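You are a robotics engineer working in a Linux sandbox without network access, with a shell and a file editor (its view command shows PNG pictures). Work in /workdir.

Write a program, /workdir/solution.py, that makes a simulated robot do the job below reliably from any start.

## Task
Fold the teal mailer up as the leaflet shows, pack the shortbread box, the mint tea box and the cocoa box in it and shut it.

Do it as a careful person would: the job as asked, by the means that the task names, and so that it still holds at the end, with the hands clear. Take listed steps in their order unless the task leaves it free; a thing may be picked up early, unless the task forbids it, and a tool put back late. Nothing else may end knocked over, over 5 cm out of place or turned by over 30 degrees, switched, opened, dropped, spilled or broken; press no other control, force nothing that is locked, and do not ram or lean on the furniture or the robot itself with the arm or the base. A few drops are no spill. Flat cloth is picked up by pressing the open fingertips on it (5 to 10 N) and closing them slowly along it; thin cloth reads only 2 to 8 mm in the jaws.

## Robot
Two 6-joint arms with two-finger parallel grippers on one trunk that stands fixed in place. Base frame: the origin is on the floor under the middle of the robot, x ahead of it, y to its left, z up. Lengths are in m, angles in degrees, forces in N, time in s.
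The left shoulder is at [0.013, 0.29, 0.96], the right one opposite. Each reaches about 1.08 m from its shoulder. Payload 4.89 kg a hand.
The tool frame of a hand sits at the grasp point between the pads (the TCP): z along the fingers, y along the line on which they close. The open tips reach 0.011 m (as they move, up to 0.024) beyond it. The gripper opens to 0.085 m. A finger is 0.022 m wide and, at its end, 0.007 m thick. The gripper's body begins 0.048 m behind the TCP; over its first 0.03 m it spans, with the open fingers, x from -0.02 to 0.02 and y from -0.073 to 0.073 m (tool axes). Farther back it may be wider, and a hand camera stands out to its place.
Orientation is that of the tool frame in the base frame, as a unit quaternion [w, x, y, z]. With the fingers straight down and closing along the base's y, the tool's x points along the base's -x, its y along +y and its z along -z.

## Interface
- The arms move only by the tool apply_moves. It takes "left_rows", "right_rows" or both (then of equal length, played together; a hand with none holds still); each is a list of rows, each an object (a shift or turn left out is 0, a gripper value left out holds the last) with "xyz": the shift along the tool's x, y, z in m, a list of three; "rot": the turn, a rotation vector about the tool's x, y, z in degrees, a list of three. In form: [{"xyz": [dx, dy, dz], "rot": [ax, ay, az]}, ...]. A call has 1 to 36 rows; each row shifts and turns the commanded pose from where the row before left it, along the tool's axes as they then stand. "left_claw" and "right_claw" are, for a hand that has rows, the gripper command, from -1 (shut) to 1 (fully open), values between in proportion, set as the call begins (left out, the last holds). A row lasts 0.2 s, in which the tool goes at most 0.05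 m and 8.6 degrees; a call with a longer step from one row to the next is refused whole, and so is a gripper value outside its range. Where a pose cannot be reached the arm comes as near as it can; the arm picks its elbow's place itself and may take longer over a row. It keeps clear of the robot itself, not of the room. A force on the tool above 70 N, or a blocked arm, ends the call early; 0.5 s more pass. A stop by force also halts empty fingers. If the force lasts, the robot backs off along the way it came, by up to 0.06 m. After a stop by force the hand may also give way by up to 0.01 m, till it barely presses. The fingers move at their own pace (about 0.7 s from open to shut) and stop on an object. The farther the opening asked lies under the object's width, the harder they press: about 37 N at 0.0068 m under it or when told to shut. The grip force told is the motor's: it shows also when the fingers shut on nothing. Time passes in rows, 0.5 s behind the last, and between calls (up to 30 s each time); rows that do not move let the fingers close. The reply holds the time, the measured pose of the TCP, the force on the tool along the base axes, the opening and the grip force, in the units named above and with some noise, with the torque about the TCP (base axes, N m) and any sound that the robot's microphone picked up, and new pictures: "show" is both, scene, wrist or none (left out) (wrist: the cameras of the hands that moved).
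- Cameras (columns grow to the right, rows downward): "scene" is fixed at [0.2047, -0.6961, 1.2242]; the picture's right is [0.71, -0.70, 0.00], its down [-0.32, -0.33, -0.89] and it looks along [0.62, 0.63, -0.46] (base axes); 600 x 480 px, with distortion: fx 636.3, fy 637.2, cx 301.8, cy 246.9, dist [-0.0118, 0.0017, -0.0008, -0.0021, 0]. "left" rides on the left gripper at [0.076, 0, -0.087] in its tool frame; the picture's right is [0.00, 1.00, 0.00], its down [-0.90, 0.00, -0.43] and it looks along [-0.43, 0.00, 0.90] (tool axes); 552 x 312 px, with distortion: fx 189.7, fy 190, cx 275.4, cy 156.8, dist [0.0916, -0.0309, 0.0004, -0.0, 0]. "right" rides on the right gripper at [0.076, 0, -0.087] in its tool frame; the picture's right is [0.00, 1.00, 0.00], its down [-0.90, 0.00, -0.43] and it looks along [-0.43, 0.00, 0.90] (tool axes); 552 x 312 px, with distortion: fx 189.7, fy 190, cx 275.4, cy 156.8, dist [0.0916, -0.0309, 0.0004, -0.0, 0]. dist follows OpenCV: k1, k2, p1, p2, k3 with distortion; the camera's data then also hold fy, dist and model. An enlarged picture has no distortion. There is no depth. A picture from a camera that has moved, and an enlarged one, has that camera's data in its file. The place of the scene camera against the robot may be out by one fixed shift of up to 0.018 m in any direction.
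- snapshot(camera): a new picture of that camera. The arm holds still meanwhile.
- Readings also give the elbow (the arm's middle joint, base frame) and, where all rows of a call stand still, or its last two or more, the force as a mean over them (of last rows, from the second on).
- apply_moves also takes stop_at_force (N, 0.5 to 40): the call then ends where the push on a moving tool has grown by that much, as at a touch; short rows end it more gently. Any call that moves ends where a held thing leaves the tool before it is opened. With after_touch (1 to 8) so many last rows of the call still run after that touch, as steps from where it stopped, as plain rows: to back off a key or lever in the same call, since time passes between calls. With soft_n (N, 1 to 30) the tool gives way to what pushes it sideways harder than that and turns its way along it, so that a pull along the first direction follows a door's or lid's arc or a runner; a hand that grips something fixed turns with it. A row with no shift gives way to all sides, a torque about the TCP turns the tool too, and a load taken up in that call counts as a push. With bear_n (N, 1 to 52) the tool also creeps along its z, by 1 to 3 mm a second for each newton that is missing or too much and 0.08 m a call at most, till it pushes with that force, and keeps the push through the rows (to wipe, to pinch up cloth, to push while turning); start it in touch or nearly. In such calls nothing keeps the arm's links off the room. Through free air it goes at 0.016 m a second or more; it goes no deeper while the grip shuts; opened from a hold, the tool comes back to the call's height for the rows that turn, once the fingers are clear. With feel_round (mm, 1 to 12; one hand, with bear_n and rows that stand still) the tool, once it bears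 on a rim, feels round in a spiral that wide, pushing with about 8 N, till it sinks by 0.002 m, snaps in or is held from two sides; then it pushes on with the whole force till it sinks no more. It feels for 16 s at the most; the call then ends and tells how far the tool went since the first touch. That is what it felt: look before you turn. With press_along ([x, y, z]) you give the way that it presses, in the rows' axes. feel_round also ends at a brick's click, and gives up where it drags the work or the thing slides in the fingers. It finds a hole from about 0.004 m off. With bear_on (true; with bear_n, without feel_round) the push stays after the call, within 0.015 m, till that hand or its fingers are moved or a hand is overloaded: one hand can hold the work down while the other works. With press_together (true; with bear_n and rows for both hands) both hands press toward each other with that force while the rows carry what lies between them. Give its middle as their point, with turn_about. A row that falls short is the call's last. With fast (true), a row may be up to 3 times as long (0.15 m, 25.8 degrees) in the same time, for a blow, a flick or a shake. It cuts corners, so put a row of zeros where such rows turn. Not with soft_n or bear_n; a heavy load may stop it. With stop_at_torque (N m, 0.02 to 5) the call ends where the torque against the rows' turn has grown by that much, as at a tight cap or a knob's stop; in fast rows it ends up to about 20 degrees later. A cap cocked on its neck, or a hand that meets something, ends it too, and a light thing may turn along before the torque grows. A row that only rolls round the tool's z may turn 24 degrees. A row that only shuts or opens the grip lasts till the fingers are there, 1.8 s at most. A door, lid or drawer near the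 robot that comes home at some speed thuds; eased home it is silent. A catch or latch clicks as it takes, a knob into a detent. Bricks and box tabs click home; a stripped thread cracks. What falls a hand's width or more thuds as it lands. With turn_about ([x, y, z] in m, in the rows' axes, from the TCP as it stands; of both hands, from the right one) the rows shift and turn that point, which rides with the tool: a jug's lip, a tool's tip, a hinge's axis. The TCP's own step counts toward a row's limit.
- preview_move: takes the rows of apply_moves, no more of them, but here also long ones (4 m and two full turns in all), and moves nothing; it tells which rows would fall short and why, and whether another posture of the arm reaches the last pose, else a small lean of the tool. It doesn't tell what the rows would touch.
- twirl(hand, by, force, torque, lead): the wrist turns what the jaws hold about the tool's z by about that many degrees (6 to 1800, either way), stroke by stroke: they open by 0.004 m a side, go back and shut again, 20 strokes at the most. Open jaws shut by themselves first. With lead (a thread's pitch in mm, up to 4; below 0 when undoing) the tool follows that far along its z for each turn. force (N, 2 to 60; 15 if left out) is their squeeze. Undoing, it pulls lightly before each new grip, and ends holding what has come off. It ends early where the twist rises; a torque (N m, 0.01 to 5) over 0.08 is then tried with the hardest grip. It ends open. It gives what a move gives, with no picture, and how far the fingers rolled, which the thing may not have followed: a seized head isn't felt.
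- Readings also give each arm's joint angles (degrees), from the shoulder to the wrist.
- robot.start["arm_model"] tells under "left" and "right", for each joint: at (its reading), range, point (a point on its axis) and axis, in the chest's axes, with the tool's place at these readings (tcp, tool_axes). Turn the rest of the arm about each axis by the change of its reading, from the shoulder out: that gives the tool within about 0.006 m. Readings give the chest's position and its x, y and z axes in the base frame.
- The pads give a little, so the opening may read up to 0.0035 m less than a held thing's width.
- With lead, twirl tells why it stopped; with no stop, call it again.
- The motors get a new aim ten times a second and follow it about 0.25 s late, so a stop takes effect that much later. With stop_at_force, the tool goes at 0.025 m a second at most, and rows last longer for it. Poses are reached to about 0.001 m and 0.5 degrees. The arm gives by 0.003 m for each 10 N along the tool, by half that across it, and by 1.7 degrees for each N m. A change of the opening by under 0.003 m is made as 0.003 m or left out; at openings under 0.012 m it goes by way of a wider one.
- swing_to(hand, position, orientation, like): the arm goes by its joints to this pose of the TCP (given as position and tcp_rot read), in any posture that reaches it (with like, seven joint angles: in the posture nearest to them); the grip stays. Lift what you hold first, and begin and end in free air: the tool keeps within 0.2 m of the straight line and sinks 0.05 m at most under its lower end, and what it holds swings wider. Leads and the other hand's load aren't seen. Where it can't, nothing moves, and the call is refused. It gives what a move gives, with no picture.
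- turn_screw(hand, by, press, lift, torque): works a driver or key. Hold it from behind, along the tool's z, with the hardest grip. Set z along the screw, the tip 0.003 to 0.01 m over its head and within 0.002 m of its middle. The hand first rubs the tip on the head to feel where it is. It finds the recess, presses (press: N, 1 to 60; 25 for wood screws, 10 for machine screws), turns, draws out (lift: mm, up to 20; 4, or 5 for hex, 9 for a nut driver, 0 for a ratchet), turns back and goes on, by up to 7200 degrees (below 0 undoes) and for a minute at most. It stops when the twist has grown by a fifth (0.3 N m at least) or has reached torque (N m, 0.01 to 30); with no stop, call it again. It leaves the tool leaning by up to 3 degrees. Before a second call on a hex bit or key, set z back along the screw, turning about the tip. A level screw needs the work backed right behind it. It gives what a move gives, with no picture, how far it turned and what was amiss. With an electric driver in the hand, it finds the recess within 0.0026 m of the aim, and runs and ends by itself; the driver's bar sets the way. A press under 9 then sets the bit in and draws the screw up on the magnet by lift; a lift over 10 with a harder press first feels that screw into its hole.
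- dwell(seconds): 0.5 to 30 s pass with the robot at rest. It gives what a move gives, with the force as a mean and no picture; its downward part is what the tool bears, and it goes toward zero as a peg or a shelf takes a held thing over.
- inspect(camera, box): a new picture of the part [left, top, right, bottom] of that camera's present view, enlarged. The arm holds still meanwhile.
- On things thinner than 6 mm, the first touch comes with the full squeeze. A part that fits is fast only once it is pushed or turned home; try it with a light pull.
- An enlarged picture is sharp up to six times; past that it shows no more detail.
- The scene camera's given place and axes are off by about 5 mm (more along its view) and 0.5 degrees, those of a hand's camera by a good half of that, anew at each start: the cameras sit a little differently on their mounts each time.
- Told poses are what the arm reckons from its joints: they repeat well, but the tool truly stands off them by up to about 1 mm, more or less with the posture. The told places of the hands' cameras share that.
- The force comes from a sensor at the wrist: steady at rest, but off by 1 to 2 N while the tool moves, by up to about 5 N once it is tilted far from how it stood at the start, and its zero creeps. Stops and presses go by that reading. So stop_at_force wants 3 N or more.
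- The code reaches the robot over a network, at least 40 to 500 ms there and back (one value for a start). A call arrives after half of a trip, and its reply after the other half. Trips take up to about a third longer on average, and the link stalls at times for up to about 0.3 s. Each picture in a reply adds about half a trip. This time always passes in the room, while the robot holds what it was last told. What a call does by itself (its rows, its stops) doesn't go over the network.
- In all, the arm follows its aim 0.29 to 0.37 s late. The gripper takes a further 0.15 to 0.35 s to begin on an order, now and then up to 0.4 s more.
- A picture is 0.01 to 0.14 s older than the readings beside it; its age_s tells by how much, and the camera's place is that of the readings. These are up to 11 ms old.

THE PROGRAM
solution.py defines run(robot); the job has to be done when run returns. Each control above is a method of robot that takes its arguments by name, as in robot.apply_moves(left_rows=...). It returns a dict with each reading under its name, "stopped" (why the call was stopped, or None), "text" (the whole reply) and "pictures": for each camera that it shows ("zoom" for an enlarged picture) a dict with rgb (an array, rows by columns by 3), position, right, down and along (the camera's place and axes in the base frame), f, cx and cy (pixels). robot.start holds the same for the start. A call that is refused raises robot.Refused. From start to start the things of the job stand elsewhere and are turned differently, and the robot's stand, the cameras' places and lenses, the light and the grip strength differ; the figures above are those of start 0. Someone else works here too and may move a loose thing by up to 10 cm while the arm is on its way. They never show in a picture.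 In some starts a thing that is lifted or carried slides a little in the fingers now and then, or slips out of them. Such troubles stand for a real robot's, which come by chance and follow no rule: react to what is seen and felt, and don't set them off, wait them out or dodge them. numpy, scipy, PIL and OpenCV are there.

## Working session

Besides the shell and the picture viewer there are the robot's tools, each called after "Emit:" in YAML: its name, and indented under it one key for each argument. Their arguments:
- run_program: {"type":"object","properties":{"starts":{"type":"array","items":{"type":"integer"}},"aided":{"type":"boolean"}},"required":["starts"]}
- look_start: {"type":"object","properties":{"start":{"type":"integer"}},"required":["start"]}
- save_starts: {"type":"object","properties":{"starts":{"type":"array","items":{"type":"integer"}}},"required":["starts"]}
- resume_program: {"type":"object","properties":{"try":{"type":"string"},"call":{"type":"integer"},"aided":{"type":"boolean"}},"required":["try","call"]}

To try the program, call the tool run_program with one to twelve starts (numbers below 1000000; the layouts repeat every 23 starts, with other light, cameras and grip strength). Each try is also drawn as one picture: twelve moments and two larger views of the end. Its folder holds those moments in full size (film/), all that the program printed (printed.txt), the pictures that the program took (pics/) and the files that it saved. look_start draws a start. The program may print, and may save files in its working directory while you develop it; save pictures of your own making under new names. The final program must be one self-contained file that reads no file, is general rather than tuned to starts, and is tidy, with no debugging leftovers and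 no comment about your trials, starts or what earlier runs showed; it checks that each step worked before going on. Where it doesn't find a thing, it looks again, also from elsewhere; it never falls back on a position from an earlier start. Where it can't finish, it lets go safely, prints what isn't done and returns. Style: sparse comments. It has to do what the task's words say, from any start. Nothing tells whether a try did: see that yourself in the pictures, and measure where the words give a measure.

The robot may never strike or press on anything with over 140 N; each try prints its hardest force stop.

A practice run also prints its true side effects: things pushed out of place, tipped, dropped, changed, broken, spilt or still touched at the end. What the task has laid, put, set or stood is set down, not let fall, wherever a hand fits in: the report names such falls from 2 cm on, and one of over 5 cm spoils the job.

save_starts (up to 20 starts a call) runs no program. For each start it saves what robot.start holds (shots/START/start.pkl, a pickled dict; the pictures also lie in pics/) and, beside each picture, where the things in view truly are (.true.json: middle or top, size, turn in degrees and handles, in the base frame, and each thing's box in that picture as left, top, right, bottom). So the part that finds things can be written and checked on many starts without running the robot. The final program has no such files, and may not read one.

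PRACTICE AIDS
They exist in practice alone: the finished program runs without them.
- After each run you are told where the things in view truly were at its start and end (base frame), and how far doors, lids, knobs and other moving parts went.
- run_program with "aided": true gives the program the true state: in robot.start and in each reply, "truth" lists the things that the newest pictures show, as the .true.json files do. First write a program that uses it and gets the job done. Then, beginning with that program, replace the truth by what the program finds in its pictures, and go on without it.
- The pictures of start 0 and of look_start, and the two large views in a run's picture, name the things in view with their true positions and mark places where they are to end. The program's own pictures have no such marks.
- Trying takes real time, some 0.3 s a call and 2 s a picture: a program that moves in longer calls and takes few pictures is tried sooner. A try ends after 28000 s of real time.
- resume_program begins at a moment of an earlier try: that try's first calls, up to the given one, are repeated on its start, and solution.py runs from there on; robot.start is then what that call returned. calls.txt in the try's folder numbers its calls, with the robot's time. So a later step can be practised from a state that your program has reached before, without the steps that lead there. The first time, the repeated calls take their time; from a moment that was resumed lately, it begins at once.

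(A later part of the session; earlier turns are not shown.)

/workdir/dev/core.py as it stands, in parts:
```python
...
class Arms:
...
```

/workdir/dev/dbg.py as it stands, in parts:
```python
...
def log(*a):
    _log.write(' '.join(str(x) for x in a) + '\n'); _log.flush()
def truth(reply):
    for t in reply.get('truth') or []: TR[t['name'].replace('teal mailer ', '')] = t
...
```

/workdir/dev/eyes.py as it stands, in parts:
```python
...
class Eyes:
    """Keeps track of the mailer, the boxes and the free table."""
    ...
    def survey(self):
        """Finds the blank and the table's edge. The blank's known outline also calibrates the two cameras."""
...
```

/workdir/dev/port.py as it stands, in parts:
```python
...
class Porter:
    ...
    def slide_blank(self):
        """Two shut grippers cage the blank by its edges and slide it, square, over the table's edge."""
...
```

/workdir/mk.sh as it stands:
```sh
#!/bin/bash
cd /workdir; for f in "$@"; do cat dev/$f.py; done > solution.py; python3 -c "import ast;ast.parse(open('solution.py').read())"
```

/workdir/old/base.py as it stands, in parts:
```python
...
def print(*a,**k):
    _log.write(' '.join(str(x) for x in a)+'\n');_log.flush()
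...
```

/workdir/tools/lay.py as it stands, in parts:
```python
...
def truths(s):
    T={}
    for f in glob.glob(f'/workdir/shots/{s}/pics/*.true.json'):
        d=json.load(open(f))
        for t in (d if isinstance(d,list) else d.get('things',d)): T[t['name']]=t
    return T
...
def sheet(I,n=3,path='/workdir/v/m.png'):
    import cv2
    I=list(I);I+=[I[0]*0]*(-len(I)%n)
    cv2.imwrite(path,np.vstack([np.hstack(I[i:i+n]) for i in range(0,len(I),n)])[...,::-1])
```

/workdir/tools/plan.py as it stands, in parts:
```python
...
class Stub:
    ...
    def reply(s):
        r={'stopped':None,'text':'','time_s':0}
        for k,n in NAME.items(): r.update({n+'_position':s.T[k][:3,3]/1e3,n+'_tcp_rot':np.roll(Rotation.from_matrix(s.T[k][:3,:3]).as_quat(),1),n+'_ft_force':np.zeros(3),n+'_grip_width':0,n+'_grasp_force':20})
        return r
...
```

```bash
cd /workdir; cat dev/fold.py dev/shut.py; cat tools/plan.py tools/lay.py tools/vis.py tools/tv1.py
```

```text
# ---------------------------------------------------------------- folding



def arc(start, end, step=12):
    return np.linspace(start, end, int(np.ceil(abs(end - start) / step)) + 1)


class Folder:
    def __init__(self, arms, frame):
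        self.arms, self.frame = arms, frame

    def placed(self, side, path):
        return [self.frame @ mirrored(T, side) for T in path]

    def go(self, side, path, width=None, **options):
        self.arms.go({side: self.placed(side, path)}, None if width is None else {side: width}, **options)

    def both(self, right, left, widths=None, **options):
        self.arms.go({RIGHT: self.placed(RIGHT, right), LEFT: self.placed(LEFT, left)}, widths, **options)

    def hold(self, side, T, width, force=30, via=()):
        self.go(side, [*via, shifted(T, dz=70), shifted(T, dz=6)], width)
        self.go(side, [shifted(T, dz=-2)], step=4)
        self.arms.bear(side, force)

    def back_wall(self, over=142):
        """Pressing the overhanging front down tips the lid up, so that a finger fits under it and swings the wall over."""
        def holder(y, z, tilt=60):
            return hand((0, y, z), tilt, 90, width=OPEN, corner=(11, 0))

        def lifter(angle, x=62.0, radius=190.0):
            heading, tilt = np.interp(angle, [20, 80], [178, 225]), np.interp(angle, [15, 110], [60, 45])
            return hand((x, WALL_Y + radius * cos(angle), 1.5 + radius * sin(angle)), tilt, heading, camera=heading + np.interp(angle, [40, 80], [90, 0]))

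        self.both([shifted(lifter(4, 130), dz=70), lifter(4, 130)], [holder(-85, 70, 35), holder(-85, 8, 35)], {RIGHT: SHUT, LEFT: OPEN})
        self.go(LEFT, [holder(-85, -11, 35)], step=5)
        self.note('seesaw')
        self.go(RIGHT, [lifter(4)], step=20)
        self.go(LEFT, [holder(-85, 14, 35), holder(-45, 22, 45), holder(-18, 22), holder(-18, 1)], step=10)
        self.arms.bear(LEFT, 35)
        self.note('held')
        self.go(RIGHT, [lifter(a) for a in arc(4, 30)], step=15)
        self.note('back 30')
        self.go(RIGHT, [lifter(a) for a in arc(30, 92)], step=15)
        self.note('back up')
        self.go(RIGHT, [lifter(90, 10, 48)] + [lifter(a, 10, 48) for a in arc(90, over - 7)], step=10)
        self.arms.dwell(7)
        self.note('back over')
        away = shifted(lifter(90, 10, 48), dy=45, dz=10)
        self.go(RIGHT, [lifter(a, 10, 48) for a in arc(over - 7, 90)] + [away], step=15)
        self.both([shifted(away, dx=210, dy=15, dz=30), shifted(lifter(20, 240, 105), dy=-120, dz=120), STANDBY], [holder(-30, 40), holder(-40, 80, 30)])
        self.note('back')

    def lean_lid(self, side, by=38):
        def pusher(angle):
            return hand((50, WALL_Y - 2 + 95 * sin(angle), 60.5 + 95 * cos(angle)), 38, 90, corner=(-11, 0))

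        self.go(side, [shifted(pusher(-25), dy=-40, dz=30), pusher(-25)], SHUT)
        self.go(side, [pusher(a) for a in arc(-25, by)], step=12)
        self.arms.dwell(2)
        self.note('lid back')
        self.go(side, [pusher(-10), shifted(pusher(-25), dx=100, dy=-60, dz=10)])
        self.note('lid')

    def front_wall(self, over=142):
        def pusher(angle):
            return hand((60, -WALL_Y - 45 * cos(angle), 1.5 + 45 * sin(angle)), 38, 98, corner=(-11, 0))

        self.hold(LEFT, hand((30, 12, CARD), width=45), 45)
        start = pusher(-28)
        self.go(RIGHT, [shifted(start, dy=-35, dz=110), shifted(start, dy=-35), start])
        self.go(RIGHT, [pusher(a) for a in arc(-28, over - 4)], step=8)
        self.arms.dwell(7)
        self.note('front over')
        self.go(RIGHT, [pusher(a) for a in arc(over - 4, 66)] + [shifted(pusher(66), dy=-30, dz=70), STANDBY], step=20)
        self.note('front')

    def ear(self, side, end):
        """Swings the front (end -1) or back (end +1) ear in, pushing low so that its wall stays up."""
        def pusher(angle):
            along, behind = np.array([cos(angle), -end * sin(angle)]), np.array([sin(angle), end * cos(angle)])
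            point = (EAR_X, end * (WALL_Y + 2)) + 34 * along + 11 * behind
            heading = 180 + end * np.interp(angle, [60, 150], [0, -15])
            return hand((*point, 16), 50, heading, camera=heading + 90)

        start = shifted(pusher(0), dy=end * 14)
        self.go(side, [shifted(start, dx=70, dz=90), shifted(start, dx=70, dz=15), start], SHUT)
        self.go(side, [pusher(a) for a in arc(0, 150)], step=8)
        self.arms.dwell(1.5)
        self.note('ear over')
        self.go(side, [pusher(a) for a in arc(150, 80)] + [shifted(pusher(80), dx=70, dz=80)], step=20)
        self.note('ear')

    def lift(self, side, hinge, radius, top):
        """Lifts a side flap about the crease at X = hinge, where it overhangs the table."""
        def lifter(angle):
            return hand((hinge + radius * cos(angle) + 8 * sin(angle), -48, 1.5 + radius * sin(angle) - 8 * cos(angle)), 40, 110, corner=(-11, 0))

        start = shifted(lifter(0), dz=-14)
        self.go(side, [shifted(start, dy=-30, dz=110), shifted(start, dy=-30), start], SHUT)
        self.go(side, [lifter(a) for a in arc(0, top)], step=5)
        self.arms.dwell(2)
        self.note('lift over')
        self.go(side, [lifter(a) for a in arc(top, 15)] + [shifted(lifter(15), dy=-28), shifted(lifter(15), dx=20, dy=-28, dz=100)], step=20)
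        self.note('lift')

    def crease_top(self, side):
        self.hold(-side, hand((-125, 0, CARD), 12, 180, camera=0, width=20, corner=(11, 0)), 20, 35)
        self.lift(side, TOP_X, 28, 85)
        self.arms.go({-side: [shifted(self.arms.aim[-side], dz=90)]})

    def roll_side(self, side):
        """The outer finger stands the wall up, the inner one curls the flap over it, and the jaws press the tabs home."""
        def jaws(x, z, tilt, width=50.0):
            return hand((x, 0, z), tilt, 180, width=width, corner=(0, -width / 2))

        start = jaws(205, 14, 50)
        self.go(side, [shifted(start, dx=20, dz=110), start], 50)
        self.note('under')
        self.go(side, [jaws(165, 22, 50), jaws(130, 38, 50), jaws(95, 48, 50)], step=8)
        self.note('up')
        self.go(side, [jaws(95, 48, tilt) for tilt in arc(50, 0)], step=5)
        self.note('topped')
        for width, z in ((46, 33), (35, 28), (35, 11), (24, 11)):
            self.go(side, [jaws(95, z, 0, width)], width, step=3)
        self.note('low')
        self.go(side, [jaws(95, 11, 0, 11)], SHUT, step=3, rest=4)
        self.note('squeezed')
        self.go(side, [jaws(95, 12, 8, 12), jaws(95, -1, 8, 12)], step=2)
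        self.note('down')
        self.go(side, [jaws(95, 2, 0, 11)], step=2)
        self.arms.bear(side, 20)
        self.note('held')

    def seat(self, side):
        self.hold(side, hand((89.7, -20, 62)), SHUT, 35)
        self.note('seated')

    def hold_ears(self, side):
        """Pinching both ear tips and drawing them down pulls the front and back walls upright."""
        T = hand((92, -4, 24), 28, 90, corner=(11, 0))
        self.go(side, [shifted(T, dy=-20, dz=90), shifted(T, dz=45), T], 45)
        self.arms.grip(side, SHUT)
        self.note('pinched')
        self.go(side, [shifted(T, dz=-20)], step=3)
        self.arms.bear(side, 25)
        self.note('ears held')

    def hold_floor(self, side):
        self.hold(side, hand((25, 0, CARD), 25, 180, camera=0, width=20, corner=(11, 0)), 20)

    def let_go(self, side, width=None):
        if width:
            self.arms.grip(side, width)
        self.arms.go({side: [shifted(self.arms.aim[side], dz=90), *self.placed(side, [STANDBY])]})


    # ------------------------------------------------------------ lid

    def wing(self, side, lean, gap=10.0):
        """The front finger swings the wing round from behind; the jaws then press it against the lid."""
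        lid = pose((0, WALL_Y, LID_Z), turn(-X, lean))

        def jaws(x, y, width=48.0):
            return lid @ hand((x, y, 50), 68, 180, camera=180, width=width, corner=(0, FRONT * width / 2))

        def pusher(angle):
            return jaws(WING_X + 40 * cos(angle) + 3 * sin(angle), 9 * cos(angle) - 40 * sin(angle))

        start = shifted(pusher(0), dy=20, dz=-6)
        self.go(side, [shifted(start, dx=60, dy=-60, dz=80), shifted(start, dx=50, dz=10), start], 48)
        self.go(side, [pusher(a) for a in arc(0, 90)], step=8)
        self.note('wing 90')
        self.go(side, [jaws(66, -37), jaws(50, -30)], step=8)
        self.note('wing in')
        self.go(side, [jaws(48, 1.5 - gap, gap)], gap, step=4)
        self.arms.dwell(5)
        self.note('wing over')
        self.arms.grip(side, 68)
        self.go(side, [jaws(50, -57, 68)], step=8)
        self.go(side, [jaws(130, -57, 68), shifted(jaws(150, -57, 68), dy=-50, dz=50), STANDBY], step=25)
        self.note('wing')

    def tuck_flap(self, side, lean, by=100):
        """The half-open jaws twist the flap over like a fork, which leaves it free to slide."""
        def fork(angle, twist=0.0, width=18.0, offset=0.0):
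            hinge = pose((0, WALL_Y, LID_Z), turn(-X, lean)) @ pose((0, 0, LID_LENGTH), turn(X, angle))
            edge = pose((0, 1.5 + offset, 52), turn(X, twist))
            return hinge @ edge @ hand((40, 0, -20), 45, 180, camera=180, width=width, corner=(0, -FRONT * width / 2))

        start = fork(0, 0, 60, 28)
        self.go(side, [withdrawn(start, 60), start], 60, step=25)
        self.go(side, [fork(0, offset=7)], 18, rest=3)
        self.note('flap forked')
        self.go(side, [fork(a, np.interp(a, [50, 100], [27, 12])) for a in arc(0, by)], step=5)
        self.arms.dwell(1)
        self.note('flap over')
        self.go(side, [fork(a, 0, offset=np.interp(a, [55, 80], [7, 0])) for a in arc(by, 55)], step=6)
        self.arms.grip(side, 45)
        self.go(side, [withdrawn(fork(55, offset=7), 60), STANDBY])
        self.note('flap')

    def hold_tray(self, side):
        self.hold(side, hand((30, -28, CARD), 15, 90, width=20, corner=(11, 0)), 20)

    def hold_rim(self, side, force=25):
        self.hold(side, hand((95.5, -15, 62), 20, 180, camera=0, width=20), 20, force)

    def shut(self, side, lean, x=15.0):
        """Swings the lid down until the wings are in, then steers the flap in with one finger on it and one on the lid."""
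        def on_lid(opening, along):
            return np.array([x, WALL_Y - along * cos(opening) + 1.5 * sin(opening), LID_Z + along * sin(opening) + 1.5 * cos(opening)])

        def pusher(opening):
            return hand(on_lid(opening, 98), camera=0, width=width, corner=(0, -FRONT * (width / 2 + 7)))

        def straddle(opening, flap, reach=45.0):
            along = LID_LENGTH + 1.5 * np.tan(np.radians(flap / 2)) + reach * cos(flap) - np.sqrt(width ** 2 - (reach * sin(flap)) ** 2)
            return presser(opening, along, np.degrees(np.arcsin(reach * sin(flap) / width)) - opening)

        def presser(opening, along, tilt):
            return hand(on_lid(opening, along), tilt, 90, camera=0, width=width, corner=(0, FRONT * width / 2))

        width = 64.0
        start = shifted(pusher(90 + lean), dy=18)
        self.go(side, [shifted(start, dx=100, dy=-100, dz=90), shifted(start, dz=90), start], width)
        self.go(side, [pusher(a) for a in arc(90 + lean, 60)], step=10)
        self.note('lid 60')
        self.go(side, [pusher(a) for a in arc(60, 42)], step=10)
        self.note('lid 42')
        self.go(side, [pusher(a) for a in arc(42, 68)] + [shifted(pusher(68), dy=10, dz=45), withdrawn(straddle(62, 56), 30)], step=15)
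        self.note('lid off')
        self.go(side, [straddle(62, 56), straddle(52, 56), straddle(44, 60), straddle(37, 75), straddle(33, 90), straddle(32, 100), straddle(32, 110)], step=5)
        self.note('wedged')
        self.go(side, [straddle(28, 110), straddle(24, 109, 42)], step=3)
        self.note('entered')
        self.go(side, [presser(18, 62, 6), presser(9, 64, -1), presser(0, 64, -8)], step=4)
        self.note('down')
        self.arms.dwell(5)
        self.go(side, [presser(20, 64, -8), shifted(presser(20, 64, -8), dz=40)], step=5)
        self.note('released')
"""dry run of staging plans on saved layouts with a kinematic stub"""
import sys,os;sys.path[:0]=['/workdir/tools'];import lay,time
os.chdir('/tmp')
for f in 'core shape see eyes port'.split(): exec(compile(open(f'/workdir/dev/{f}.py').read(),f,'exec'))
np.set_printoptions(precision=0,suppress=True,linewidth=200)
class Stub:
    def __init__(s): s.T={1:hand((550,-300,1000),camera=180),-1:hand((550,100,1000),camera=180)};s.start=s.reply();s.gap=999
    def reply(s):
        r={'stopped':None,'text':'','time_s':0}
        for k,n in NAME.items(): r.update({n+'_position':s.T[k][:3,3]/1e3,n+'_tcp_rot':np.roll(Rotation.from_matrix(s.T[k][:3,:3]).as_quat(),1),n+'_ft_force':np.zeros(3),n+'_grip_width':0,n+'_grasp_force':20})
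        return r
    def dwell(s,seconds): return s.reply()
    def apply_moves(s,**k):
        for i in range(len(k.get('left_rows') or k['right_rows'])):
            for h,n in NAME.items():
                if n+'_rows' in k: r=k[n+'_rows'][i];s.T[h]=s.T[h]@pose(np.array(r['xyz'])*1e3,turn(r['rot'],1))
            s.gap=min(s.gap,arm_gap(s.T[1],s.T[-1]))
        return s.reply()
def setup(st,edge):
    T=lay.truths(st);r=Stub();a=Arms(r);e=Eyes(a);m=T['teal mailer'];e.mailer=Mailer(m['centre'][0]*1e3,m['centre'][1]*1e3,m['yaw'])
    e.station=flat_pose(edge-TABLE_EDGE_Y,MIDDLE_Y,-90,TABLE_Z)
    for n,z in BOXES.items(): t=T[n+' box'];e.boxes[n]=Box(n,z,t['centre'][0]*1e3,t['centre'][1]*1e3,t['yaw'])
    x,y=GRID[...,0],GRID[...,1];bl=(x>1030)&(y>-290)&(y<200)|(y<-630)|(y>470)|(x>edge+700);e.room_map=cv2.distanceTransform((~bl).astype(np.uint8),cv2.DIST_L2,5)*CELL
    e.look=lambda paths:a.go(paths);e.locate=lambda:a.go({s:[e.station@mirrored(WATCH[0],s)] for s in NAME})
    return r,a,e
if __name__=='__main__':
  for st in range(20):
    r,a,e=setup(st,620 if st in(3,8,10) else 570);L=[];e.note=lambda tag,*m:L.append((tag,m)) if tag in('cage',) else L.append(tag[0]) if tag in BOXES else None
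    find_box=lambda n,v,near:Box(n,e.boxes[n].size,*e.boxes[n].values);t=time.time()
    try: Porter(a,e).slide_blank();res='ok'
    except Failed as x: res=str(x)
    print(st,res,L,*[b.values for b in e.boxes.values()],'gap %.0f t %.1f'%(r.gap,time.time()-t))
import json,glob,numpy as np,pickle
def truths(s):
    T={}
    for f in glob.glob(f'/workdir/shots/{s}/pics/*.true.json'):
        d=json.load(open(f))
        for t in (d if isinstance(d,list) else d.get('things',d)): T[t['name']]=t
    return T
def start(s): return pickle.load(open(f'/workdir/shots/{s}/start.pkl','rb'))
def shots(run): return pickle.load(open(f'/workdir/runs/{run}/shots.pkl','rb'))
def sheet(I,n=3,path='/workdir/v/m.png'):
    import cv2
    I=list(I);I+=[I[0]*0]*(-len(I)%n)
    cv2.imwrite(path,np.vstack([np.hstack(I[i:i+n]) for i in range(0,len(I),n)])[...,::-1])
import sys,time;sys.path[:0]=['/workdir/tools']
import lay
for f in('core','shape','see'): exec(compile(open(f'/workdir/dev/{f}.py').read(),f,'exec'))
np.set_printoptions(precision=1,suppress=True,linewidth=200)
def true_pose(T):
    m=T['teal mailer'];M=Mailer(m['centre'][0]*1e3,m['centre'][1]*1e3,m['yaw'])
    return M.values
def draw(view,shapes,k=1):
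    im=cv2.resize(np.ascontiguousarray(view.lens['rgb']),None,fx=k,fy=k,interpolation=cv2.INTER_CUBIC)
    for s in shapes:
        for f in s.faces(view.told[:3,3]):
            uv=view.project(f);uv=uv[np.isfinite(uv).all(1)]
            if len(uv)>2: cv2.polylines(im,[np.round(((np.clip(uv,-3e3,3e3)+.5)*k-.5)*16).astype(np.int32)],True,(255,0,255),1,cv2.LINE_AA,4)
    return im
exec(open('/workdir/tools/vis.py').read())
I=[]
for r in(1,3,4,8,9,13,17):
    S=lay.shots(f'027_start{r}');T=lay.truths(r);mount={'left':np.zeros(6),'right':np.zeros(6)};t=time.time()
    V=[View(s['pic'],mount[s['name']]) for s in S];m=find_blank(V[:2]);c=m.values.copy();t1=time.time()-t
    q0=fit(m,V[:2]);c2=m.values.copy();q=fit(m,V[:6],list(mount.values()));tp=true_pose(T)
    d=lambda v:np.r_[v[:2]-tp[:2],wrap(v[2]-tp[2])]
    print(r,d(c),d(c2),d(m.values),'q %.2f %.2f'%(q0,q),mount['left'],mount['right'],'t %.1f %.1f'%(t1,time.time()-t),'edge',[None if e is None else np.r_[np.degrees(e[0]),e[1]-50*e[0]] for e in(find_table_edge(V[:2]),find_table_edge(V[2:4]))])
    B=[]
    for n in BOXES:
        tb=T[n+' box'];o=[]
        for W in(V[:2],[v for v,s in zip(V,S) if s['tag']==n+' box']):
            if not W: continue
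            t=time.time();b=find_box(n,W);o+=[None if b is None else (np.r_[b.values[:2]-np.array(tb['centre'][:2])*1e3,wrap(b.values[2]-tb['yaw'],180)],b.size[2],round(b.quality,2),round(time.time()-t,1))]
        print('   ',n,*[str(x).replace('array','').replace('np.float64','') for x in o]);B+=[b] if b else []
    I+=[draw(V[i],[m]+B) for i in (0,3)]
lay.sheet(I[:12])
```

View /workdir/start0/pics/000_scene.png

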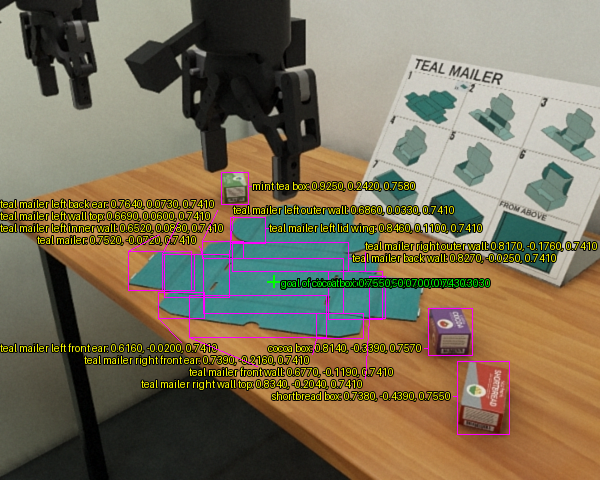

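```bash
cd /workdir; python3 - <<'E'
import sys;sys.path[:0]=['tools'];import lay,numpy as np
for s in range(20):
    T=lay.truths(s);print(s,*[(n[:4],(np.array(T[n]['centre'][:2])*1e3).round().astype(int).tolist(),round(T[n]['yaw'])) for n in('teal mailer','mint tea box','cocoa box','shortbread box')])
print(lay.truths(13).keys())
E
python3 tools/plan.py | cut -c1-200; ls shots/13/pics
```

```text
0 ('teal', [752, -72], -58) ('mint', [925, 242], 56) ('coco', [814, -339], -134) ('shor', [738, -439], -154)
1 ('teal', [755, -148], -29) ('mint', [690, 200], 140) ('coco', [1007, -381], 23) ('shor', [874, -361], 68)
2 ('teal', [763, -119], -63) ('mint', [931, 173], 128) ('coco', [816, -381], 5) ('shor', [813, -490], -58)
3 ('teal', [763, -88], -95) ('mint', [939, 235], 176) ('coco', [1045, -369], 88) ('shor', [899, -443], -106)
4 ('teal', [864, -104], 127) ('mint', [907, 116], -88) ('coco', [867, -406], 103) ('shor', [666, -470], 80)
5 ('teal', [777, -161], -2) ('mint', [880, 201], 144) ('coco', [797, -382], -166) ('shor', [935, -372], -171)
6 ('teal', [728, -143], -71) ('mint', [911, 204], -107) ('coco', [755, -406], -32) ('shor', [920, -362], 163)
7 ('teal', [700, -32], -81) ('mint', [773, 308], 13) ('coco', [953, -346], -113) ('shor', [877, -239], 35)
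8 ('teal', [766, -250], -62) ('mint', [839, 257], -38) ('coco', [983, -348], 75) ('shor', [749, -477], 170)
9 ('teal', [735, -183], 107) ('mint', [846, 77], -36) ('coco', [951, -381], 152) ('shor', [722, -429], 161)
10 ('teal', [749, -34], -104) ('mint', [855, 222], 72) ('coco', [816, -327], 82) ('shor', [964, -442], -15)
11 ('teal', [775, -30], -140) ('mint', [839, 232], -80) ('coco', [934, -412], -135) ('shor', [801, -342], -152)
12 ('teal', [750, -165], -2) ('mint', [946, 99], 71) ('coco', [1006, -364], -66) ('shor', [824, -378], -123)
13 ('teal', [840, -57], 89) ('mint', [1001, 193], -64) ('coco', [665, -282], -165) ('shor', [925, -351], 73)
14 ('teal', [683, -176], -113) ('mint', [960, 175], -144) ('coco', [860, -431], -46) ('shor', [720, -406], 42)
15 ('teal', [678, -146], -78) ('mint', [925, 164], -79) ('coco', [924, -301], 23) ('shor', [931, -444], -47)
16 ('teal', [746, -184], 36) ('mint', [914, 120], -88) ('coco', [968, -314], 21) ('shor', [782, -440], 122)
17 ('teal', [800, -4], 146) ('mint', [896, 199], 1) ('coco', [798, -326], -37) ('shor', [927, -258], 99)
18 ('teal', [736, -63], -65) ('mint', [978, 244], -76) ('coco', [828, -350], 100) ('shor', [1002, -323], 83)
19 ('teal', [722, -105], -92) ('mint', [832, 192], 29) ('coco', [965, -348], -90) ('shor', [722, -377], -18)
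dict_keys(['teal mailer', 'shortbread box', 'teal mailer inside', 'mint tea box', 'cocoa box', 'teal mailer right lid wing', 'teal mailer right back ear', 'teal mailer tuck flap', 'teal mailer lid', 'teal mailer back wall', 'teal mailer right wall top', 'teal mailer left lid wing', 'teal mailer right inner wall', 'teal mailer right outer wall', 'teal mailer left back ear', 'teal mailer right front ear'])
0 ok ['c', 'm', ('cage', (np.float64(25.75), 25))] [ 738. -439. -154.] [884. 380.  56.] [ 884. -460. -134.] gap 261 t 0.5
1 ok ['m', 's', 'c', ('cage', (np.float64(35.5), 35))] [ 864. -460.   68.] [684. 380. 140.] [ 724. -460.   23.] gap 261 t 0.7
2 ok ['c', 'm', ('cage', (np.float64(25.75), 25))] [ 813. -490.  -58.] [884. 380. 128.] [ 664. -460.    5.] gap 261 t 0.4
3 ok ['m', 'c', ('cage', (np.float64(12.75), 12))] [ 899. -443. -106.] [934. 380. 176.] [ 774. -500.   88.] gap 261 t 0.4
4 ok ['c', 'm', ('cage', (np.float64(43.25), 67)), ('cage', (np.float64(26.5), 26))] [ 666. -470.   80.] [884. 380. -88.] [ 864. -460.  103.] gap 253 t 0.7
5 ok ['c', 'm', 's', ('cage', (np.float64(45.5), 45))] [ 884. -560. -171.] [884. 380. 144.] [ 804. -460. -166.] gap 259 t 0.7
6 ok ['c', 'm', 's', ('cage', (np.float64(22.75), 22))] [ 884. -520.  163.] [ 884.  380. -107.] [ 764. -460.  -32.] gap 261 t 0.6
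7 ok ['m', 's', 'c', ('cage', (np.float64(14.75), 14))] [ 864. -460.   35.] [764. 380.  13.] [ 724. -460. -113.] gap 261 t 0.6
8 ok ['m', 'c', ('cage', (np.float64(31.75), 31))] [ 749. -477.  170.] [834. 380. -38.] [ 934. -520.   75.] gap 261 t 0.4
9 ok ['s', 'm', 'c', ('cage', (np.float64(49.25), 73)), ('cage', (np.float64(26.5), 26))] [ 704. -480.  161.] [844. 380. -36.] [ 884. -460.  152.] gap 253 t 0.8
10 ok ['c', 'm', ('cage', (np.float64(15.75), 15))] [ 964. -442.  -15.] [854. 380.  72.] [ 814. -460.   82.] gap 261 t 0.4
11 ok ['s', 'm', 'c', ('cage', (np.float64(32.5), 32))] [ 804. -460. -152.] [844. 380. -80.] [ 884. -560. -135.] gap 261 t 0.7
12 ok ['s', 'm', 'c', ('cage', (np.float64(43.5), 43))] [ 824. -460. -123.] [884. 380.  71.] [ 684. -460.  -66.] gap 259 t 0.7
13 the mint tea box is out of reach ['c', 's'] [ 884. -460.   73.] [1001.  193.  -64.] [ 664. -460. -165.] gap 383 t 0.5
14 ok ['s', 'm', ('cage', (np.float64(26.75), 26))] [ 724. -460.   42.] [ 884.  380. -144.] [ 860. -431.  -46.] gap 261 t 0.5
15 ok ['c', 'm', ('cage', (np.float64(17.75), 17))] [ 931. -444.  -47.] [884. 380. -79.] [ 784. -460.   23.] gap 261 t 0.4
16 ok ['m', 'c', ('cage', (np.float64(32.25), 57)), ('cage', (np.float64(27.5), 27))] [ 782. -440.  122.] [884. 380. -88.] [ 884. -540.   21.] gap 255 t 0.5
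17 ok ['c', 'm', 's', ('cage', (np.float64(30.25), 54)), ('cage', (np.float64(26.5), 26))] [ 664. -460.   99.] [884. 380.   1.] [ 804. -460.  -37.] gap 253 t 0.8
18 ok ['c', 'm', 's', ('cage', (np.float64(22.75), 22))] [ 684. -460.   83.] [884. 380. -76.] [ 824. -460.  100.] gap 261 t 0.6
19 ok ['s', 'm', 'c', ('cage', (np.float64(13.75), 13))] [ 724. -460.  -18.] [824. 380.  29.] [ 884. -460.  -90.] gap 261 t 0.6
000_left.json
000_left.png
000_left.true.json
000_right.json
000_right.png
000_right.true.json
000_scene.json
000_scene.png
000_scene.true.json
```

```bash
cd /workdir; python3 - <<'E'
import sys;sys.path[:0]=['tools'];import lay,numpy as np,cv2
lay.sheet([cv2.imread(f'shots/{s}/pics/000_scene.png')[...,::-1] for s in (13,4)],2)
E
```

```text
(no output)
```

View /workdir/v/m.png

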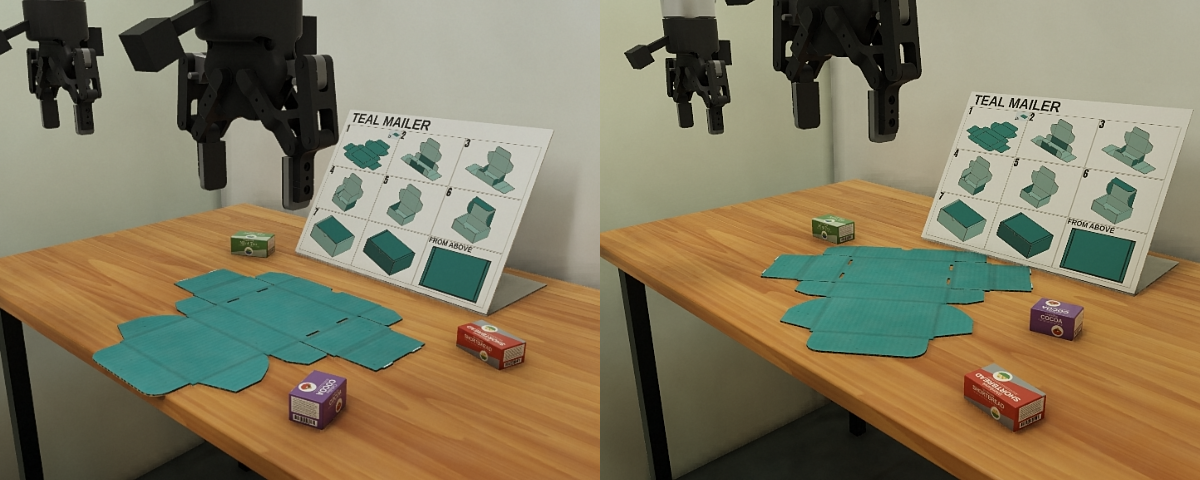

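```bash
cd /workdir; cat > dev/t4.py <<'E'
def run(robot):
    a = Arms(robot); e = Eyes(a); truth(robot.start)
    try:
        e.survey(); Porter(a, e).slide_blank()
    except Failed as x: log('FAILED', x, a.reply['text'][-300:])
E
./mk.sh core shape see eyes port fold shut dbg t4
```

```text
(no output)
```

Emit:
run_program:
  starts: [0,4,13]
  aided: true

```text
start 0: the program crashed; ended at 2 s after 2 calls; force stops 0; side effects: none; picture: runs/028_start0/film.png
truly, at the start (base frame, m): teal mailer middle [0.752, -0.072, 0.741], turned -58.0 degrees; shortbread box middle [0.738, -0.439, 0.755], turned -154.0 degrees; teal mailer inside top [0.755, -0.07, 0.743], turned -58.0 degrees; mint tea box middle [0.925, 0.242, 0.758], turned 56.0 degrees; cocoa box middle [0.814, -0.339, 0.757], turned -134.0 degrees; teal mailer left inner wall middle [0.652, 0.088, 0.741], turned to 0.0 degrees (shut 90.0, open 0.0); teal mailer left wall top middle [0.669, 0.06, 0.741], turned to 0.0 degrees (shut 90.0, open 0.0); teal mailer left front ear middle [0.616, -0.02, 0.741], turned to -0.0 degrees (shut 90.0, open 0.0); teal mailer left outer wall middle [0.686, 0.033, 0.741], turned to -0.0 degrees (shut 90.0, open 0.0); teal mailer left back ear middle [0.764, 0.073, 0.741], turned to 0.0 degrees (shut 90.0, open 0.0); teal mailer right front ear middle [0.739, -0.216, 0.741], turned to -0.0 degrees (shut 90.0, open 0.0); teal mailer front wall middle [0.677, -0.119, 0.741], turned to 0.0 degrees (shut 90.0, open 0.0); teal mailer left lid wing middle [0.846, 0.11, 0.741], turned to 0.0 degrees (shut 90.0, open 0.0); teal mailer back wall middle [0.827, -0.025, 0.741], turned to -0.0 degrees (shut 90.0, open 0.0); teal mailer right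 outer wall middle [0.817, -0.176, 0.741], turned to -0.0 degrees (shut 90.0, open 0.0); teal mailer right wall top middle [0.834, -0.204, 0.741], turned to 0.0 degrees (shut 90.0, open 0.0)
truly, at the end (base frame, m): teal mailer middle [0.752, -0.072, 0.741], turned -58.0 degrees; shortbread box middle [0.738, -0.439, 0.755], turned -154.0 degrees; teal mailer inside top [0.755, -0.07, 0.743], turned -58.0 degrees; mint tea box middle [0.925, 0.242, 0.758], turned 56.0 degrees; cocoa box middle [0.814, -0.339, 0.757], turned -134.0 degrees; teal mailer left inner wall middle [0.652, 0.088, 0.741], turned to 0.0 degrees (shut 90.0, open 0.0); teal mailer right front ear middle [0.739, -0.216, 0.741], turned to -0.0 degrees (shut 90.0, open 0.0); teal mailer left wall top middle [0.669, 0.06, 0.741], turned to 0.0 degrees (shut 90.0, open 0.0); teal mailer front wall middle [0.677, -0.119, 0.741], turned to 0.0 degrees (shut 90.0, open 0.0); teal mailer left outer wall middle [0.686, 0.033, 0.741], turned to -0.0 degrees (shut 90.0, open 0.0); teal mailer left back ear middle [0.764, 0.073, 0.741], turned to 0.0 degrees (shut 90.0, open 0.0); teal mailer left front ear middle [0.616, -0.02, 0.741], turned to -0.0 degrees (shut 90.0, open 0.0); teal mailer right outer wall middle [0.817, -0.176, 0.741], turned to -0.0 degrees (shut 90.0, open 0.0); teal mailer right wall top middle [0.834, -0.204, 0.741], turned to 0.0 degrees (shut 90.0, open 0.0); teal mailer right inner wall middle [0.851, -0.231, 0.741], turned to 0.0 degrees (shut 90.0, open 0.0); teal mailer left lid wing middle [0.846, 0.11, 0.741], turned to 0.0 degrees (shut 90.0, open 0.0)
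truly, parts that move: teal mailer left inner wall turns from 90 (shut) to 0 (open) degrees: 0 at the start, 0 to 0 on the way, 0 at the end; teal mailer left wall top turns from 90 (shut) to 0 (open) degrees: 0 at the start, 0 to 0 on the way, 0 at the end; teal mailer left front ear turns from 90 (shut) to 0 (open) degrees: -0 at the start, -0 to -0 on the way, -0 at the end; teal mailer left outer wall turns from 90 (shut) to 0 (open) degrees: -0 at the start, -0 to -0 on the way, -0 at the end; teal mailer left back ear turns from 90 (shut) to 0 (open) degrees: 0 at the start, 0 to 0 on the way, 0 at the end; teal mailer right front ear turns from 90 (shut) to 0 (open) degrees: -0 at the start, -0 to -0 on the way, -0 at the end; teal mailer front wall turns from 90 (shut) to 0 (open) degrees: 0 at the start, 0 to 0 on the way, 0 at the end; teal mailer left lid wing turns from 90 (shut) to 0 (open) degrees: 0 at the start, 0 to 0 on the way, 0 at the end
Traceback (most recent call last):
  File "solution.py", line 1110, in run
    e.survey(); Porter(a, e).slide_blank()
    ~~~~~~~~^^
  File "solution.py", line 536, in survey
    views = self.overview(NAME, attempt)
  File "solution.py", line 531, in overview
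    for view in self.look({side: [hand((x, MIDDLE_Y - side * out, TABLE_Z + z), 12, 0, camera=180)] for side in sides})]
                ~~~~~~~~~^^^^^^^^^^^^^^^^^^^^^^^^^^^^^^^^^^^^^^^^^^^^^^^^^^^^^^^^^^^^^^^^^^^^^^^^^^^^^^^^^^^^^^^^^^^^^^
  File "solution.py", line 1102, in eyes_look
    SHOTS.append(dict(name=NAME[side], pic=r['pictures'][NAME[side]], t=r['time_s'], mount=self.mounts[side], truth={k: dict(v) for k, v in TR.items()},
                                                                        ~^^^^^^^^^^
KeyError: 'time_s'

start 4: the program crashed; ended at 3 s after 2 calls; force stops 0; side effects: none; picture: runs/028_start4/film.png
truly, at the start (base frame, m): teal mailer middle [0.864, -0.104, 0.741], turned 127.0 degrees; shortbread box middle [0.666, -0.47, 0.755], turned 80.0 degrees; teal mailer inside top [0.861, -0.107, 0.743], turned 127.0 degrees; mint tea box middle [0.907, 0.116, 0.758], turned -88.0 degrees; cocoa box middle [0.867, -0.406, 0.757], turned 103.0 degrees; teal mailer right inner wall middle [0.751, 0.046, 0.742], turned to 0.0 degrees (shut 90.0, open 0.0); teal mailer right wall top middle [0.77, 0.02, 0.742], turned to 0.0 degrees (shut 90.0, open 0.0); teal mailer right outer wall middle [0.79, -0.006, 0.742], turned to 0.0 degrees (shut 90.0, open 0.0); teal mailer right back ear middle [0.725, -0.064, 0.741], turned to 0.0 degrees (shut 90.0, open 0.0); teal mailer right lid wing middle [0.661, -0.128, 0.742], turned to 0.0 degrees (shut 90.0, open 0.0); teal mailer right front ear middle [0.864, 0.041, 0.741], turned to -0.0 degrees (shut 90.0, open 0.0); teal mailer back wall middle [0.794, -0.158, 0.741], turned to -0.0 degrees (shut 90.0, open 0.0); teal mailer tuck flap middle [0.658, -0.26, 0.741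], turned to 0.0 degrees (shut 90.0, open 0.0); teal mailer lid middle [0.724, -0.21, 0.741], turned to -0.0 degrees (shut 90.0, open 0.0); teal mailer front wall middle [0.935, -0.051, 0.741], turned to 0.0 degrees (shut 90.0, open 0.0); teal mailer left lid wing middle [0.786, -0.293, 0.741], turned to 0.0 degrees (shut 90.0, open 0.0)
truly, at the end (base frame, m): teal mailer middle [0.864, -0.104, 0.741], turned 127.0 degrees; shortbread box middle [0.666, -0.47, 0.755], turned 80.0 degrees; teal mailer inside top [0.861, -0.107, 0.743], turned 127.0 degrees; mint tea box middle [0.907, 0.116, 0.758], turned -88.0 degrees; cocoa box middle [0.867, -0.406, 0.757], turned 103.0 degrees; teal mailer tuck flap middle [0.658, -0.26, 0.741], turned to 0.0 degrees (shut 90.0, open 0.0); teal mailer lid middle [0.724, -0.21, 0.741], turned to -0.0 degrees (shut 90.0, open 0.0); teal mailer right lid wing middle [0.661, -0.128, 0.742], turned to 0.0 degrees (shut 90.0, open 0.0); teal mailer left lid wing middle [0.786, -0.293, 0.741], turned to 0.0 degrees (shut 90.0, open 0.0); teal mailer right inner wall middle [0.751, 0.046, 0.742], turned to 0.0 degrees (shut 90.0, open 0.0); teal mailer back wall middle [0.794, -0.158, 0.741], turned to -0.0 degrees (shut 90.0, open 0.0); teal mailer right wall top middle [0.77, 0.02, 0.742], turned to 0.0 degrees (shut 90.0, open 0.0); teal mailer right back ear middle [0.725, -0.064, 0.741], turned to 0.0 degrees (shut 90.0, open 0.0); teal mailer left back ear middle [0.865, -0.249, 0.741], turned to 0.0 degrees (shut 90.0, open 0.0); teal mailer right outer wall middle [0.79, -0.006, 0.742], turned to 0.0 degrees (shut 90.0, open 0.0)
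truly, parts that move: teal mailer right inner wall turns from 90 (shut) to 0 (open) degrees: 0 at the start, 0 to 0 on the way, 0 at the end; teal mailer right wall top turns from 90 (shut) to 0 (open) degrees: 0 at the start, 0 to 0 on the way, 0 at the end; teal mailer right outer wall turns from 90 (shut) to 0 (open) degrees: 0 at the start, 0 to 0 on the way, 0 at the end; teal mailer right back ear turns from 90 (shut) to 0 (open) degrees: 0 at the start, 0 to 0 on the way, 0 at the end; teal mailer right lid wing turns from 90 (shut) to 0 (open) degrees: 0 at the start, 0 to 0 on the way, 0 at the end; teal mailer right front ear turns from 90 (shut) to 0 (open) degrees: -0 at the start, -0 to -0 on the way, -0 at the end; teal mailer back wall turns from 90 (shut) to 0 (open) degrees: -0 at the start, -0 to -0 on the way, -0 at the end; teal mailer tuck flap turns from 90 (shut) to 0 (open) degrees: 0 at the start, 0 to 0 on the way, 0 at the end
Traceback (most recent call last):
  File "solution.py", line 1110, in run
    e.survey(); Porter(a, e).slide_blank()
    ~~~~~~~~^^
  File "solution.py", line 536, in survey
    views = self.overview(NAME, attempt)
  File "solution.py", line 531, in overview
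    for view in self.look({side: [hand((x, MIDDLE_Y - side * out, TABLE_Z + z), 12, 0, camera=180)] for side in sides})]
                ~~~~~~~~~^^^^^^^^^^^^^^^^^^^^^^^^^^^^^^^^^^^^^^^^^^^^^^^^^^^^^^^^^^^^^^^^^^^^^^^^^^^^^^^^^^^^^^^^^^^^^^
  File "solution.py", line 1102, in eyes_look
    SHOTS.append(dict(name=NAME[side], pic=r['pictures'][NAME[side]], t=r['time_s'], mount=self.mounts[side], truth={k: dict(v) for k, v in TR.items()},
                                                                        ~^^^^^^^^^^
KeyError: 'time_s'

start 13: the program crashed; ended at 2 s after 2 calls; force stops 0; side effects: none; picture: runs/028_start13/film.png
truly, at the start (base frame, m): teal mailer middle [0.84, -0.057, 0.741], turned 89.0 degrees; shortbread box middle [0.925, -0.351, 0.755], turned 73.0 degrees; teal mailer inside top [0.836, -0.057, 0.743], turned 89.0 degrees; mint tea box middle [1.001, 0.193, 0.758], turned -64.0 degrees; cocoa box middle [0.665, -0.282, 0.757], turned -165.0 degrees; teal mailer right lid wing middle [0.665, 0.05, 0.741], turned to 0.0 degrees (shut 90.0, open 0.0); teal mailer right back ear middle [0.755, 0.06, 0.741], turned to 0.0 degrees (shut 90.0, open 0.0); teal mailer tuck flap middle [0.581, -0.053, 0.741], turned to -0.0 degrees (shut 90.0, open 0.0); teal mailer lid middle [0.665, -0.054, 0.741], turned to -0.0 degrees (shut 90.0, open 0.0); teal mailer back wall middle [0.751, -0.056, 0.741], turned to -0.0 degrees (shut 90.0, open 0.0); teal mailer right wall top middle [0.843, 0.099, 0.741], turned to 0.0 degrees (shut 90.0, open 0.0); teal mailer left lid wing middle [0.662, -0.158, 0.741], turned to 0.0 degrees (shut 90.0, open 0.0); teal mailer right inner wall middle [0.844, 0.131, 0.741], turned to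 0.0 degrees (shut 90.0, open 0.0); teal mailer right outer wall middle [0.842, 0.066, 0.741], turned to -0.0 degrees (shut 90.0, open 0.0); teal mailer left back ear middle [0.751, -0.172, 0.741], turned to 0.0 degrees (shut 90.0, open 0.0); teal mailer right front ear middle [0.929, 0.057, 0.741], turned to -0.0 degrees (shut 90.0, open 0.0)
truly, at the end (base frame, m): teal mailer middle [0.84, -0.057, 0.741], turned 89.0 degrees; shortbread box middle [0.925, -0.351, 0.755], turned 73.0 degrees; teal mailer inside top [0.836, -0.057, 0.743], turned 89.0 degrees; mint tea box middle [1.001, 0.193, 0.758], turned -64.0 degrees; cocoa box middle [0.665, -0.282, 0.757], turned -165.0 degrees; teal mailer left lid wing middle [0.662, -0.158, 0.741], turned to 0.0 degrees (shut 90.0, open 0.0); teal mailer right lid wing middle [0.665, 0.05, 0.741], turned to 0.0 degrees (shut 90.0, open 0.0); teal mailer left back ear middle [0.751, -0.172, 0.741], turned to 0.0 degrees (shut 90.0, open 0.0); teal mailer right back ear middle [0.755, 0.06, 0.741], turned to 0.0 degrees (shut 90.0, open 0.0); teal mailer tuck flap middle [0.581, -0.053, 0.741], turned to -0.0 degrees (shut 90.0, open 0.0); teal mailer lid middle [0.665, -0.054, 0.741], turned to -0.0 degrees (shut 90.0, open 0.0); teal mailer left inner wall middle [0.837, -0.245, 0.741], turned to 0.0 degrees (shut 90.0, open 0.0); teal mailer left wall top middle [0.837, -0.213, 0.741], turned to 0.0 degrees (shut 90.0, open 0.0); teal mailer right inner wall middle [0.844, 0.131, 0.741], turned to 0.0 degrees (shut 90.0, open 0.0); teal mailer left outer wall middle [0.838, -0.18, 0.741], turned to -0.0 degrees (shut 90.0, open 0.0); teal mailer right wall top middle [0.843, 0.099, 0.741], turned to 0.0 degrees (shut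 90.0, open 0.0)
truly, parts that move: teal mailer right lid wing turns from 90 (shut) to 0 (open) degrees: 0 at the start, 0 to 0 on the way, 0 at the end; teal mailer right back ear turns from 90 (shut) to 0 (open) degrees: 0 at the start, 0 to 0 on the way, 0 at the end; teal mailer tuck flap turns from 90 (shut) to 0 (open) degrees: -0 at the start, -0 to -0 on the way, -0 at the end; teal mailer lid turns from 90 (shut) to 0 (open) degrees: -0 at the start, -0 to -0 on the way, -0 at the end; teal mailer back wall turns from 90 (shut) to 0 (open) degrees: -0 at the start, -0 to -0 on the way, -0 at the end; teal mailer right wall top turns from 90 (shut) to 0 (open) degrees: 0 at the start, 0 to 0 on the way, 0 at the end; teal mailer left lid wing turns from 90 (shut) to 0 (open) degrees: 0 at the start, 0 to 0 on the way, 0 at the end; teal mailer right inner wall turns from 90 (shut) to 0 (open) degrees: 0 at the start, 0 to 0 on the way, 0 at the end
Traceback (most recent call last):
  File "solution.py", line 1110, in run
    e.survey(); Porter(a, e).slide_blank()
    ~~~~~~~~^^
  File "solution.py", line 536, in survey
    views = self.overview(NAME, attempt)
  File "solution.py", line 531, in overview
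    for view in self.look({side: [hand((x, MIDDLE_Y - side * out, TABLE_Z + z), 12, 0, camera=180)] for side in sides})]
                ~~~~~~~~~^^^^^^^^^^^^^^^^^^^^^^^^^^^^^^^^^^^^^^^^^^^^^^^^^^^^^^^^^^^^^^^^^^^^^^^^^^^^^^^^^^^^^^^^^^^^^^
  File "solution.py", line 1102, in eyes_look
    SHOTS.append(dict(name=NAME[side], pic=r['pictures'][NAME[side]], t=r['time_s'], mount=self.mounts[side], truth={k: dict(v) for k, v in TR.items()},
                                                                        ~^^^^^^^^^^
KeyError: 'time_s'
```

```bash
cd /workdir; sed -i "s/t=r\['time_s'\]/t=self.arms.reply['time_s']/" dev/dbg.py; ./mk.sh core shape see eyes port fold shut dbg t4
cat > last.sh <<'E'
#!/bin/bash
# usage: last.sh [tail lines] [grep pattern]
cd /workdir; n=$(ls runs | sort -V | tail -1 | cut -c1-3); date
for d in runs/${n}_*; do echo "== $d"; grep -v '^  *[\^~]\|frozen\|robot_link\|runpy' $d/printed.txt | tail -${1:-4} | cut -c1-300; cat $(find $d -name log.txt) | grep -E "${2:-.}" | cut -c1-330; done
E
```

```text
(no output)
```

Emit:
run_program:
  starts: [13]
  aided: true

```text
start 13: the program ran to its end; ended at 71 s after 36 calls; force stops 0; side effects: none; picture: runs/029_start13/film.png
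truly, at the start (base frame, m): teal mailer middle [0.84, -0.057, 0.741], turned 89.0 degrees; shortbread box middle [0.925, -0.351, 0.755], turned 73.0 degrees; teal mailer inside top [0.836, -0.057, 0.743], turned 89.0 degrees; mint tea box middle [1.001, 0.193, 0.758], turned -64.0 degrees; cocoa box middle [0.665, -0.282, 0.757], turned -165.0 degrees; teal mailer right lid wing middle [0.665, 0.05, 0.741], turned to 0.0 degrees (shut 90.0, open 0.0); teal mailer right back ear middle [0.755, 0.06, 0.741], turned to 0.0 degrees (shut 90.0, open 0.0); teal mailer tuck flap middle [0.581, -0.053, 0.741], turned to -0.0 degrees (shut 90.0, open 0.0); teal mailer lid middle [0.665, -0.054, 0.741], turned to -0.0 degrees (shut 90.0, open 0.0); teal mailer back wall middle [0.751, -0.056, 0.741], turned to -0.0 degrees (shut 90.0, open 0.0); teal mailer right wall top middle [0.843, 0.099, 0.741], turned to 0.0 degrees (shut 90.0, open 0.0); teal mailer left lid wing middle [0.662, -0.158, 0.741], turned to 0.0 degrees (shut 90.0, open 0.0); teal mailer right inner wall middle [0.844, 0.131, 0.741], turned to 0.0 degrees (shut 90.0, open 0.0); teal mailer right outer wall middle [0.842, 0.066, 0.741], turned to -0.0 degrees (shut 90.0, open 0.0); teal mailer left back ear middle [0.751, -0.172, 0.741], turned to 0.0 degrees (shut 90.0, open 0.0); teal mailer right front ear middle [0.929, 0.057, 0.741], turned to -0.0 degrees (shut 90.0, open 0.0)
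truly, at the end (base frame, m): teal mailer middle [0.84, -0.057, 0.741], turned 89.0 degrees; shortbread box middle [0.884, -0.46, 0.755], turned 73.0 degrees; teal mailer inside top [0.836, -0.057, 0.743], turned 89.0 degrees; mint tea box middle [0.885, 0.38, 0.758], turned -64.0 degrees; cocoa box middle [0.662, -0.46, 0.757], turned -165.0 degrees; teal mailer left inner wall middle [0.837, -0.245, 0.741], turned to 0.0 degrees (shut 90.0, open 0.0); teal mailer left wall top middle [0.837, -0.213, 0.741], turned to 0.0 degrees (shut 90.0, open 0.0); teal mailer right inner wall middle [0.844, 0.131, 0.741], turned to 0.0 degrees (shut 90.0, open 0.0); teal mailer left outer wall middle [0.838, -0.18, 0.741], turned to -0.0 degrees (shut 90.0, open 0.0); teal mailer left front ear middle [0.925, -0.175, 0.741], turned to -0.0 degrees (shut 90.0, open 0.0); teal mailer right wall top middle [0.843, 0.099, 0.741], turned to 0.0 degrees (shut 90.0, open 0.0); teal mailer left back ear middle [0.751, -0.172, 0.741], turned to 0.0 degrees (shut 90.0, open 0.0); teal mailer right outer wall middle [0.842, 0.066, 0.741], turned to -0.0 degrees (shut 90.0, open 0.0); teal mailer right front ear middle [0.929, 0.057, 0.741], turned to -0.0 degrees (shut 90.0, open 0.0); teal mailer right back ear middle [0.755, 0.06, 0.741], turned to 0.0 degrees (shut 90.0, open 0.0); teal mailer left lid wing middle [0.662, -0.158, 0.741], turned to 0.0 degrees (shut 90.0, open 0.0)
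truly, parts that move: teal mailer right lid wing turns from 90 (shut) to 0 (open) degrees: 0 at the start, 0 to 0 on the way, 0 at the end; teal mailer right back ear turns from 90 (shut) to 0 (open) degrees: 0 at the start, 0 to 0 on the way, 0 at the end; teal mailer tuck flap turns from 90 (shut) to 0 (open) degrees: -0 at the start, -0 to -0 on the way, -0 at the end; teal mailer lid turns from 90 (shut) to 0 (open) degrees: -0 at the start, -0 to -0 on the way, -0 at the end; teal mailer back wall turns from 90 (shut) to 0 (open) degrees: -0 at the start, -0 to -0 on the way, -0 at the end; teal mailer right wall top turns from 90 (shut) to 0 (open) degrees: 0 at the start, 0 to 0 on the way, 0 at the end; teal mailer left lid wing turns from 90 (shut) to 0 (open) degrees: 0 at the start, 0 to 0 on the way, 0 at the end; teal mailer right inner wall turns from 90 (shut) to 0 (open) degrees: 0 at the start, 0 to 0 on the way, 0 at the end
```

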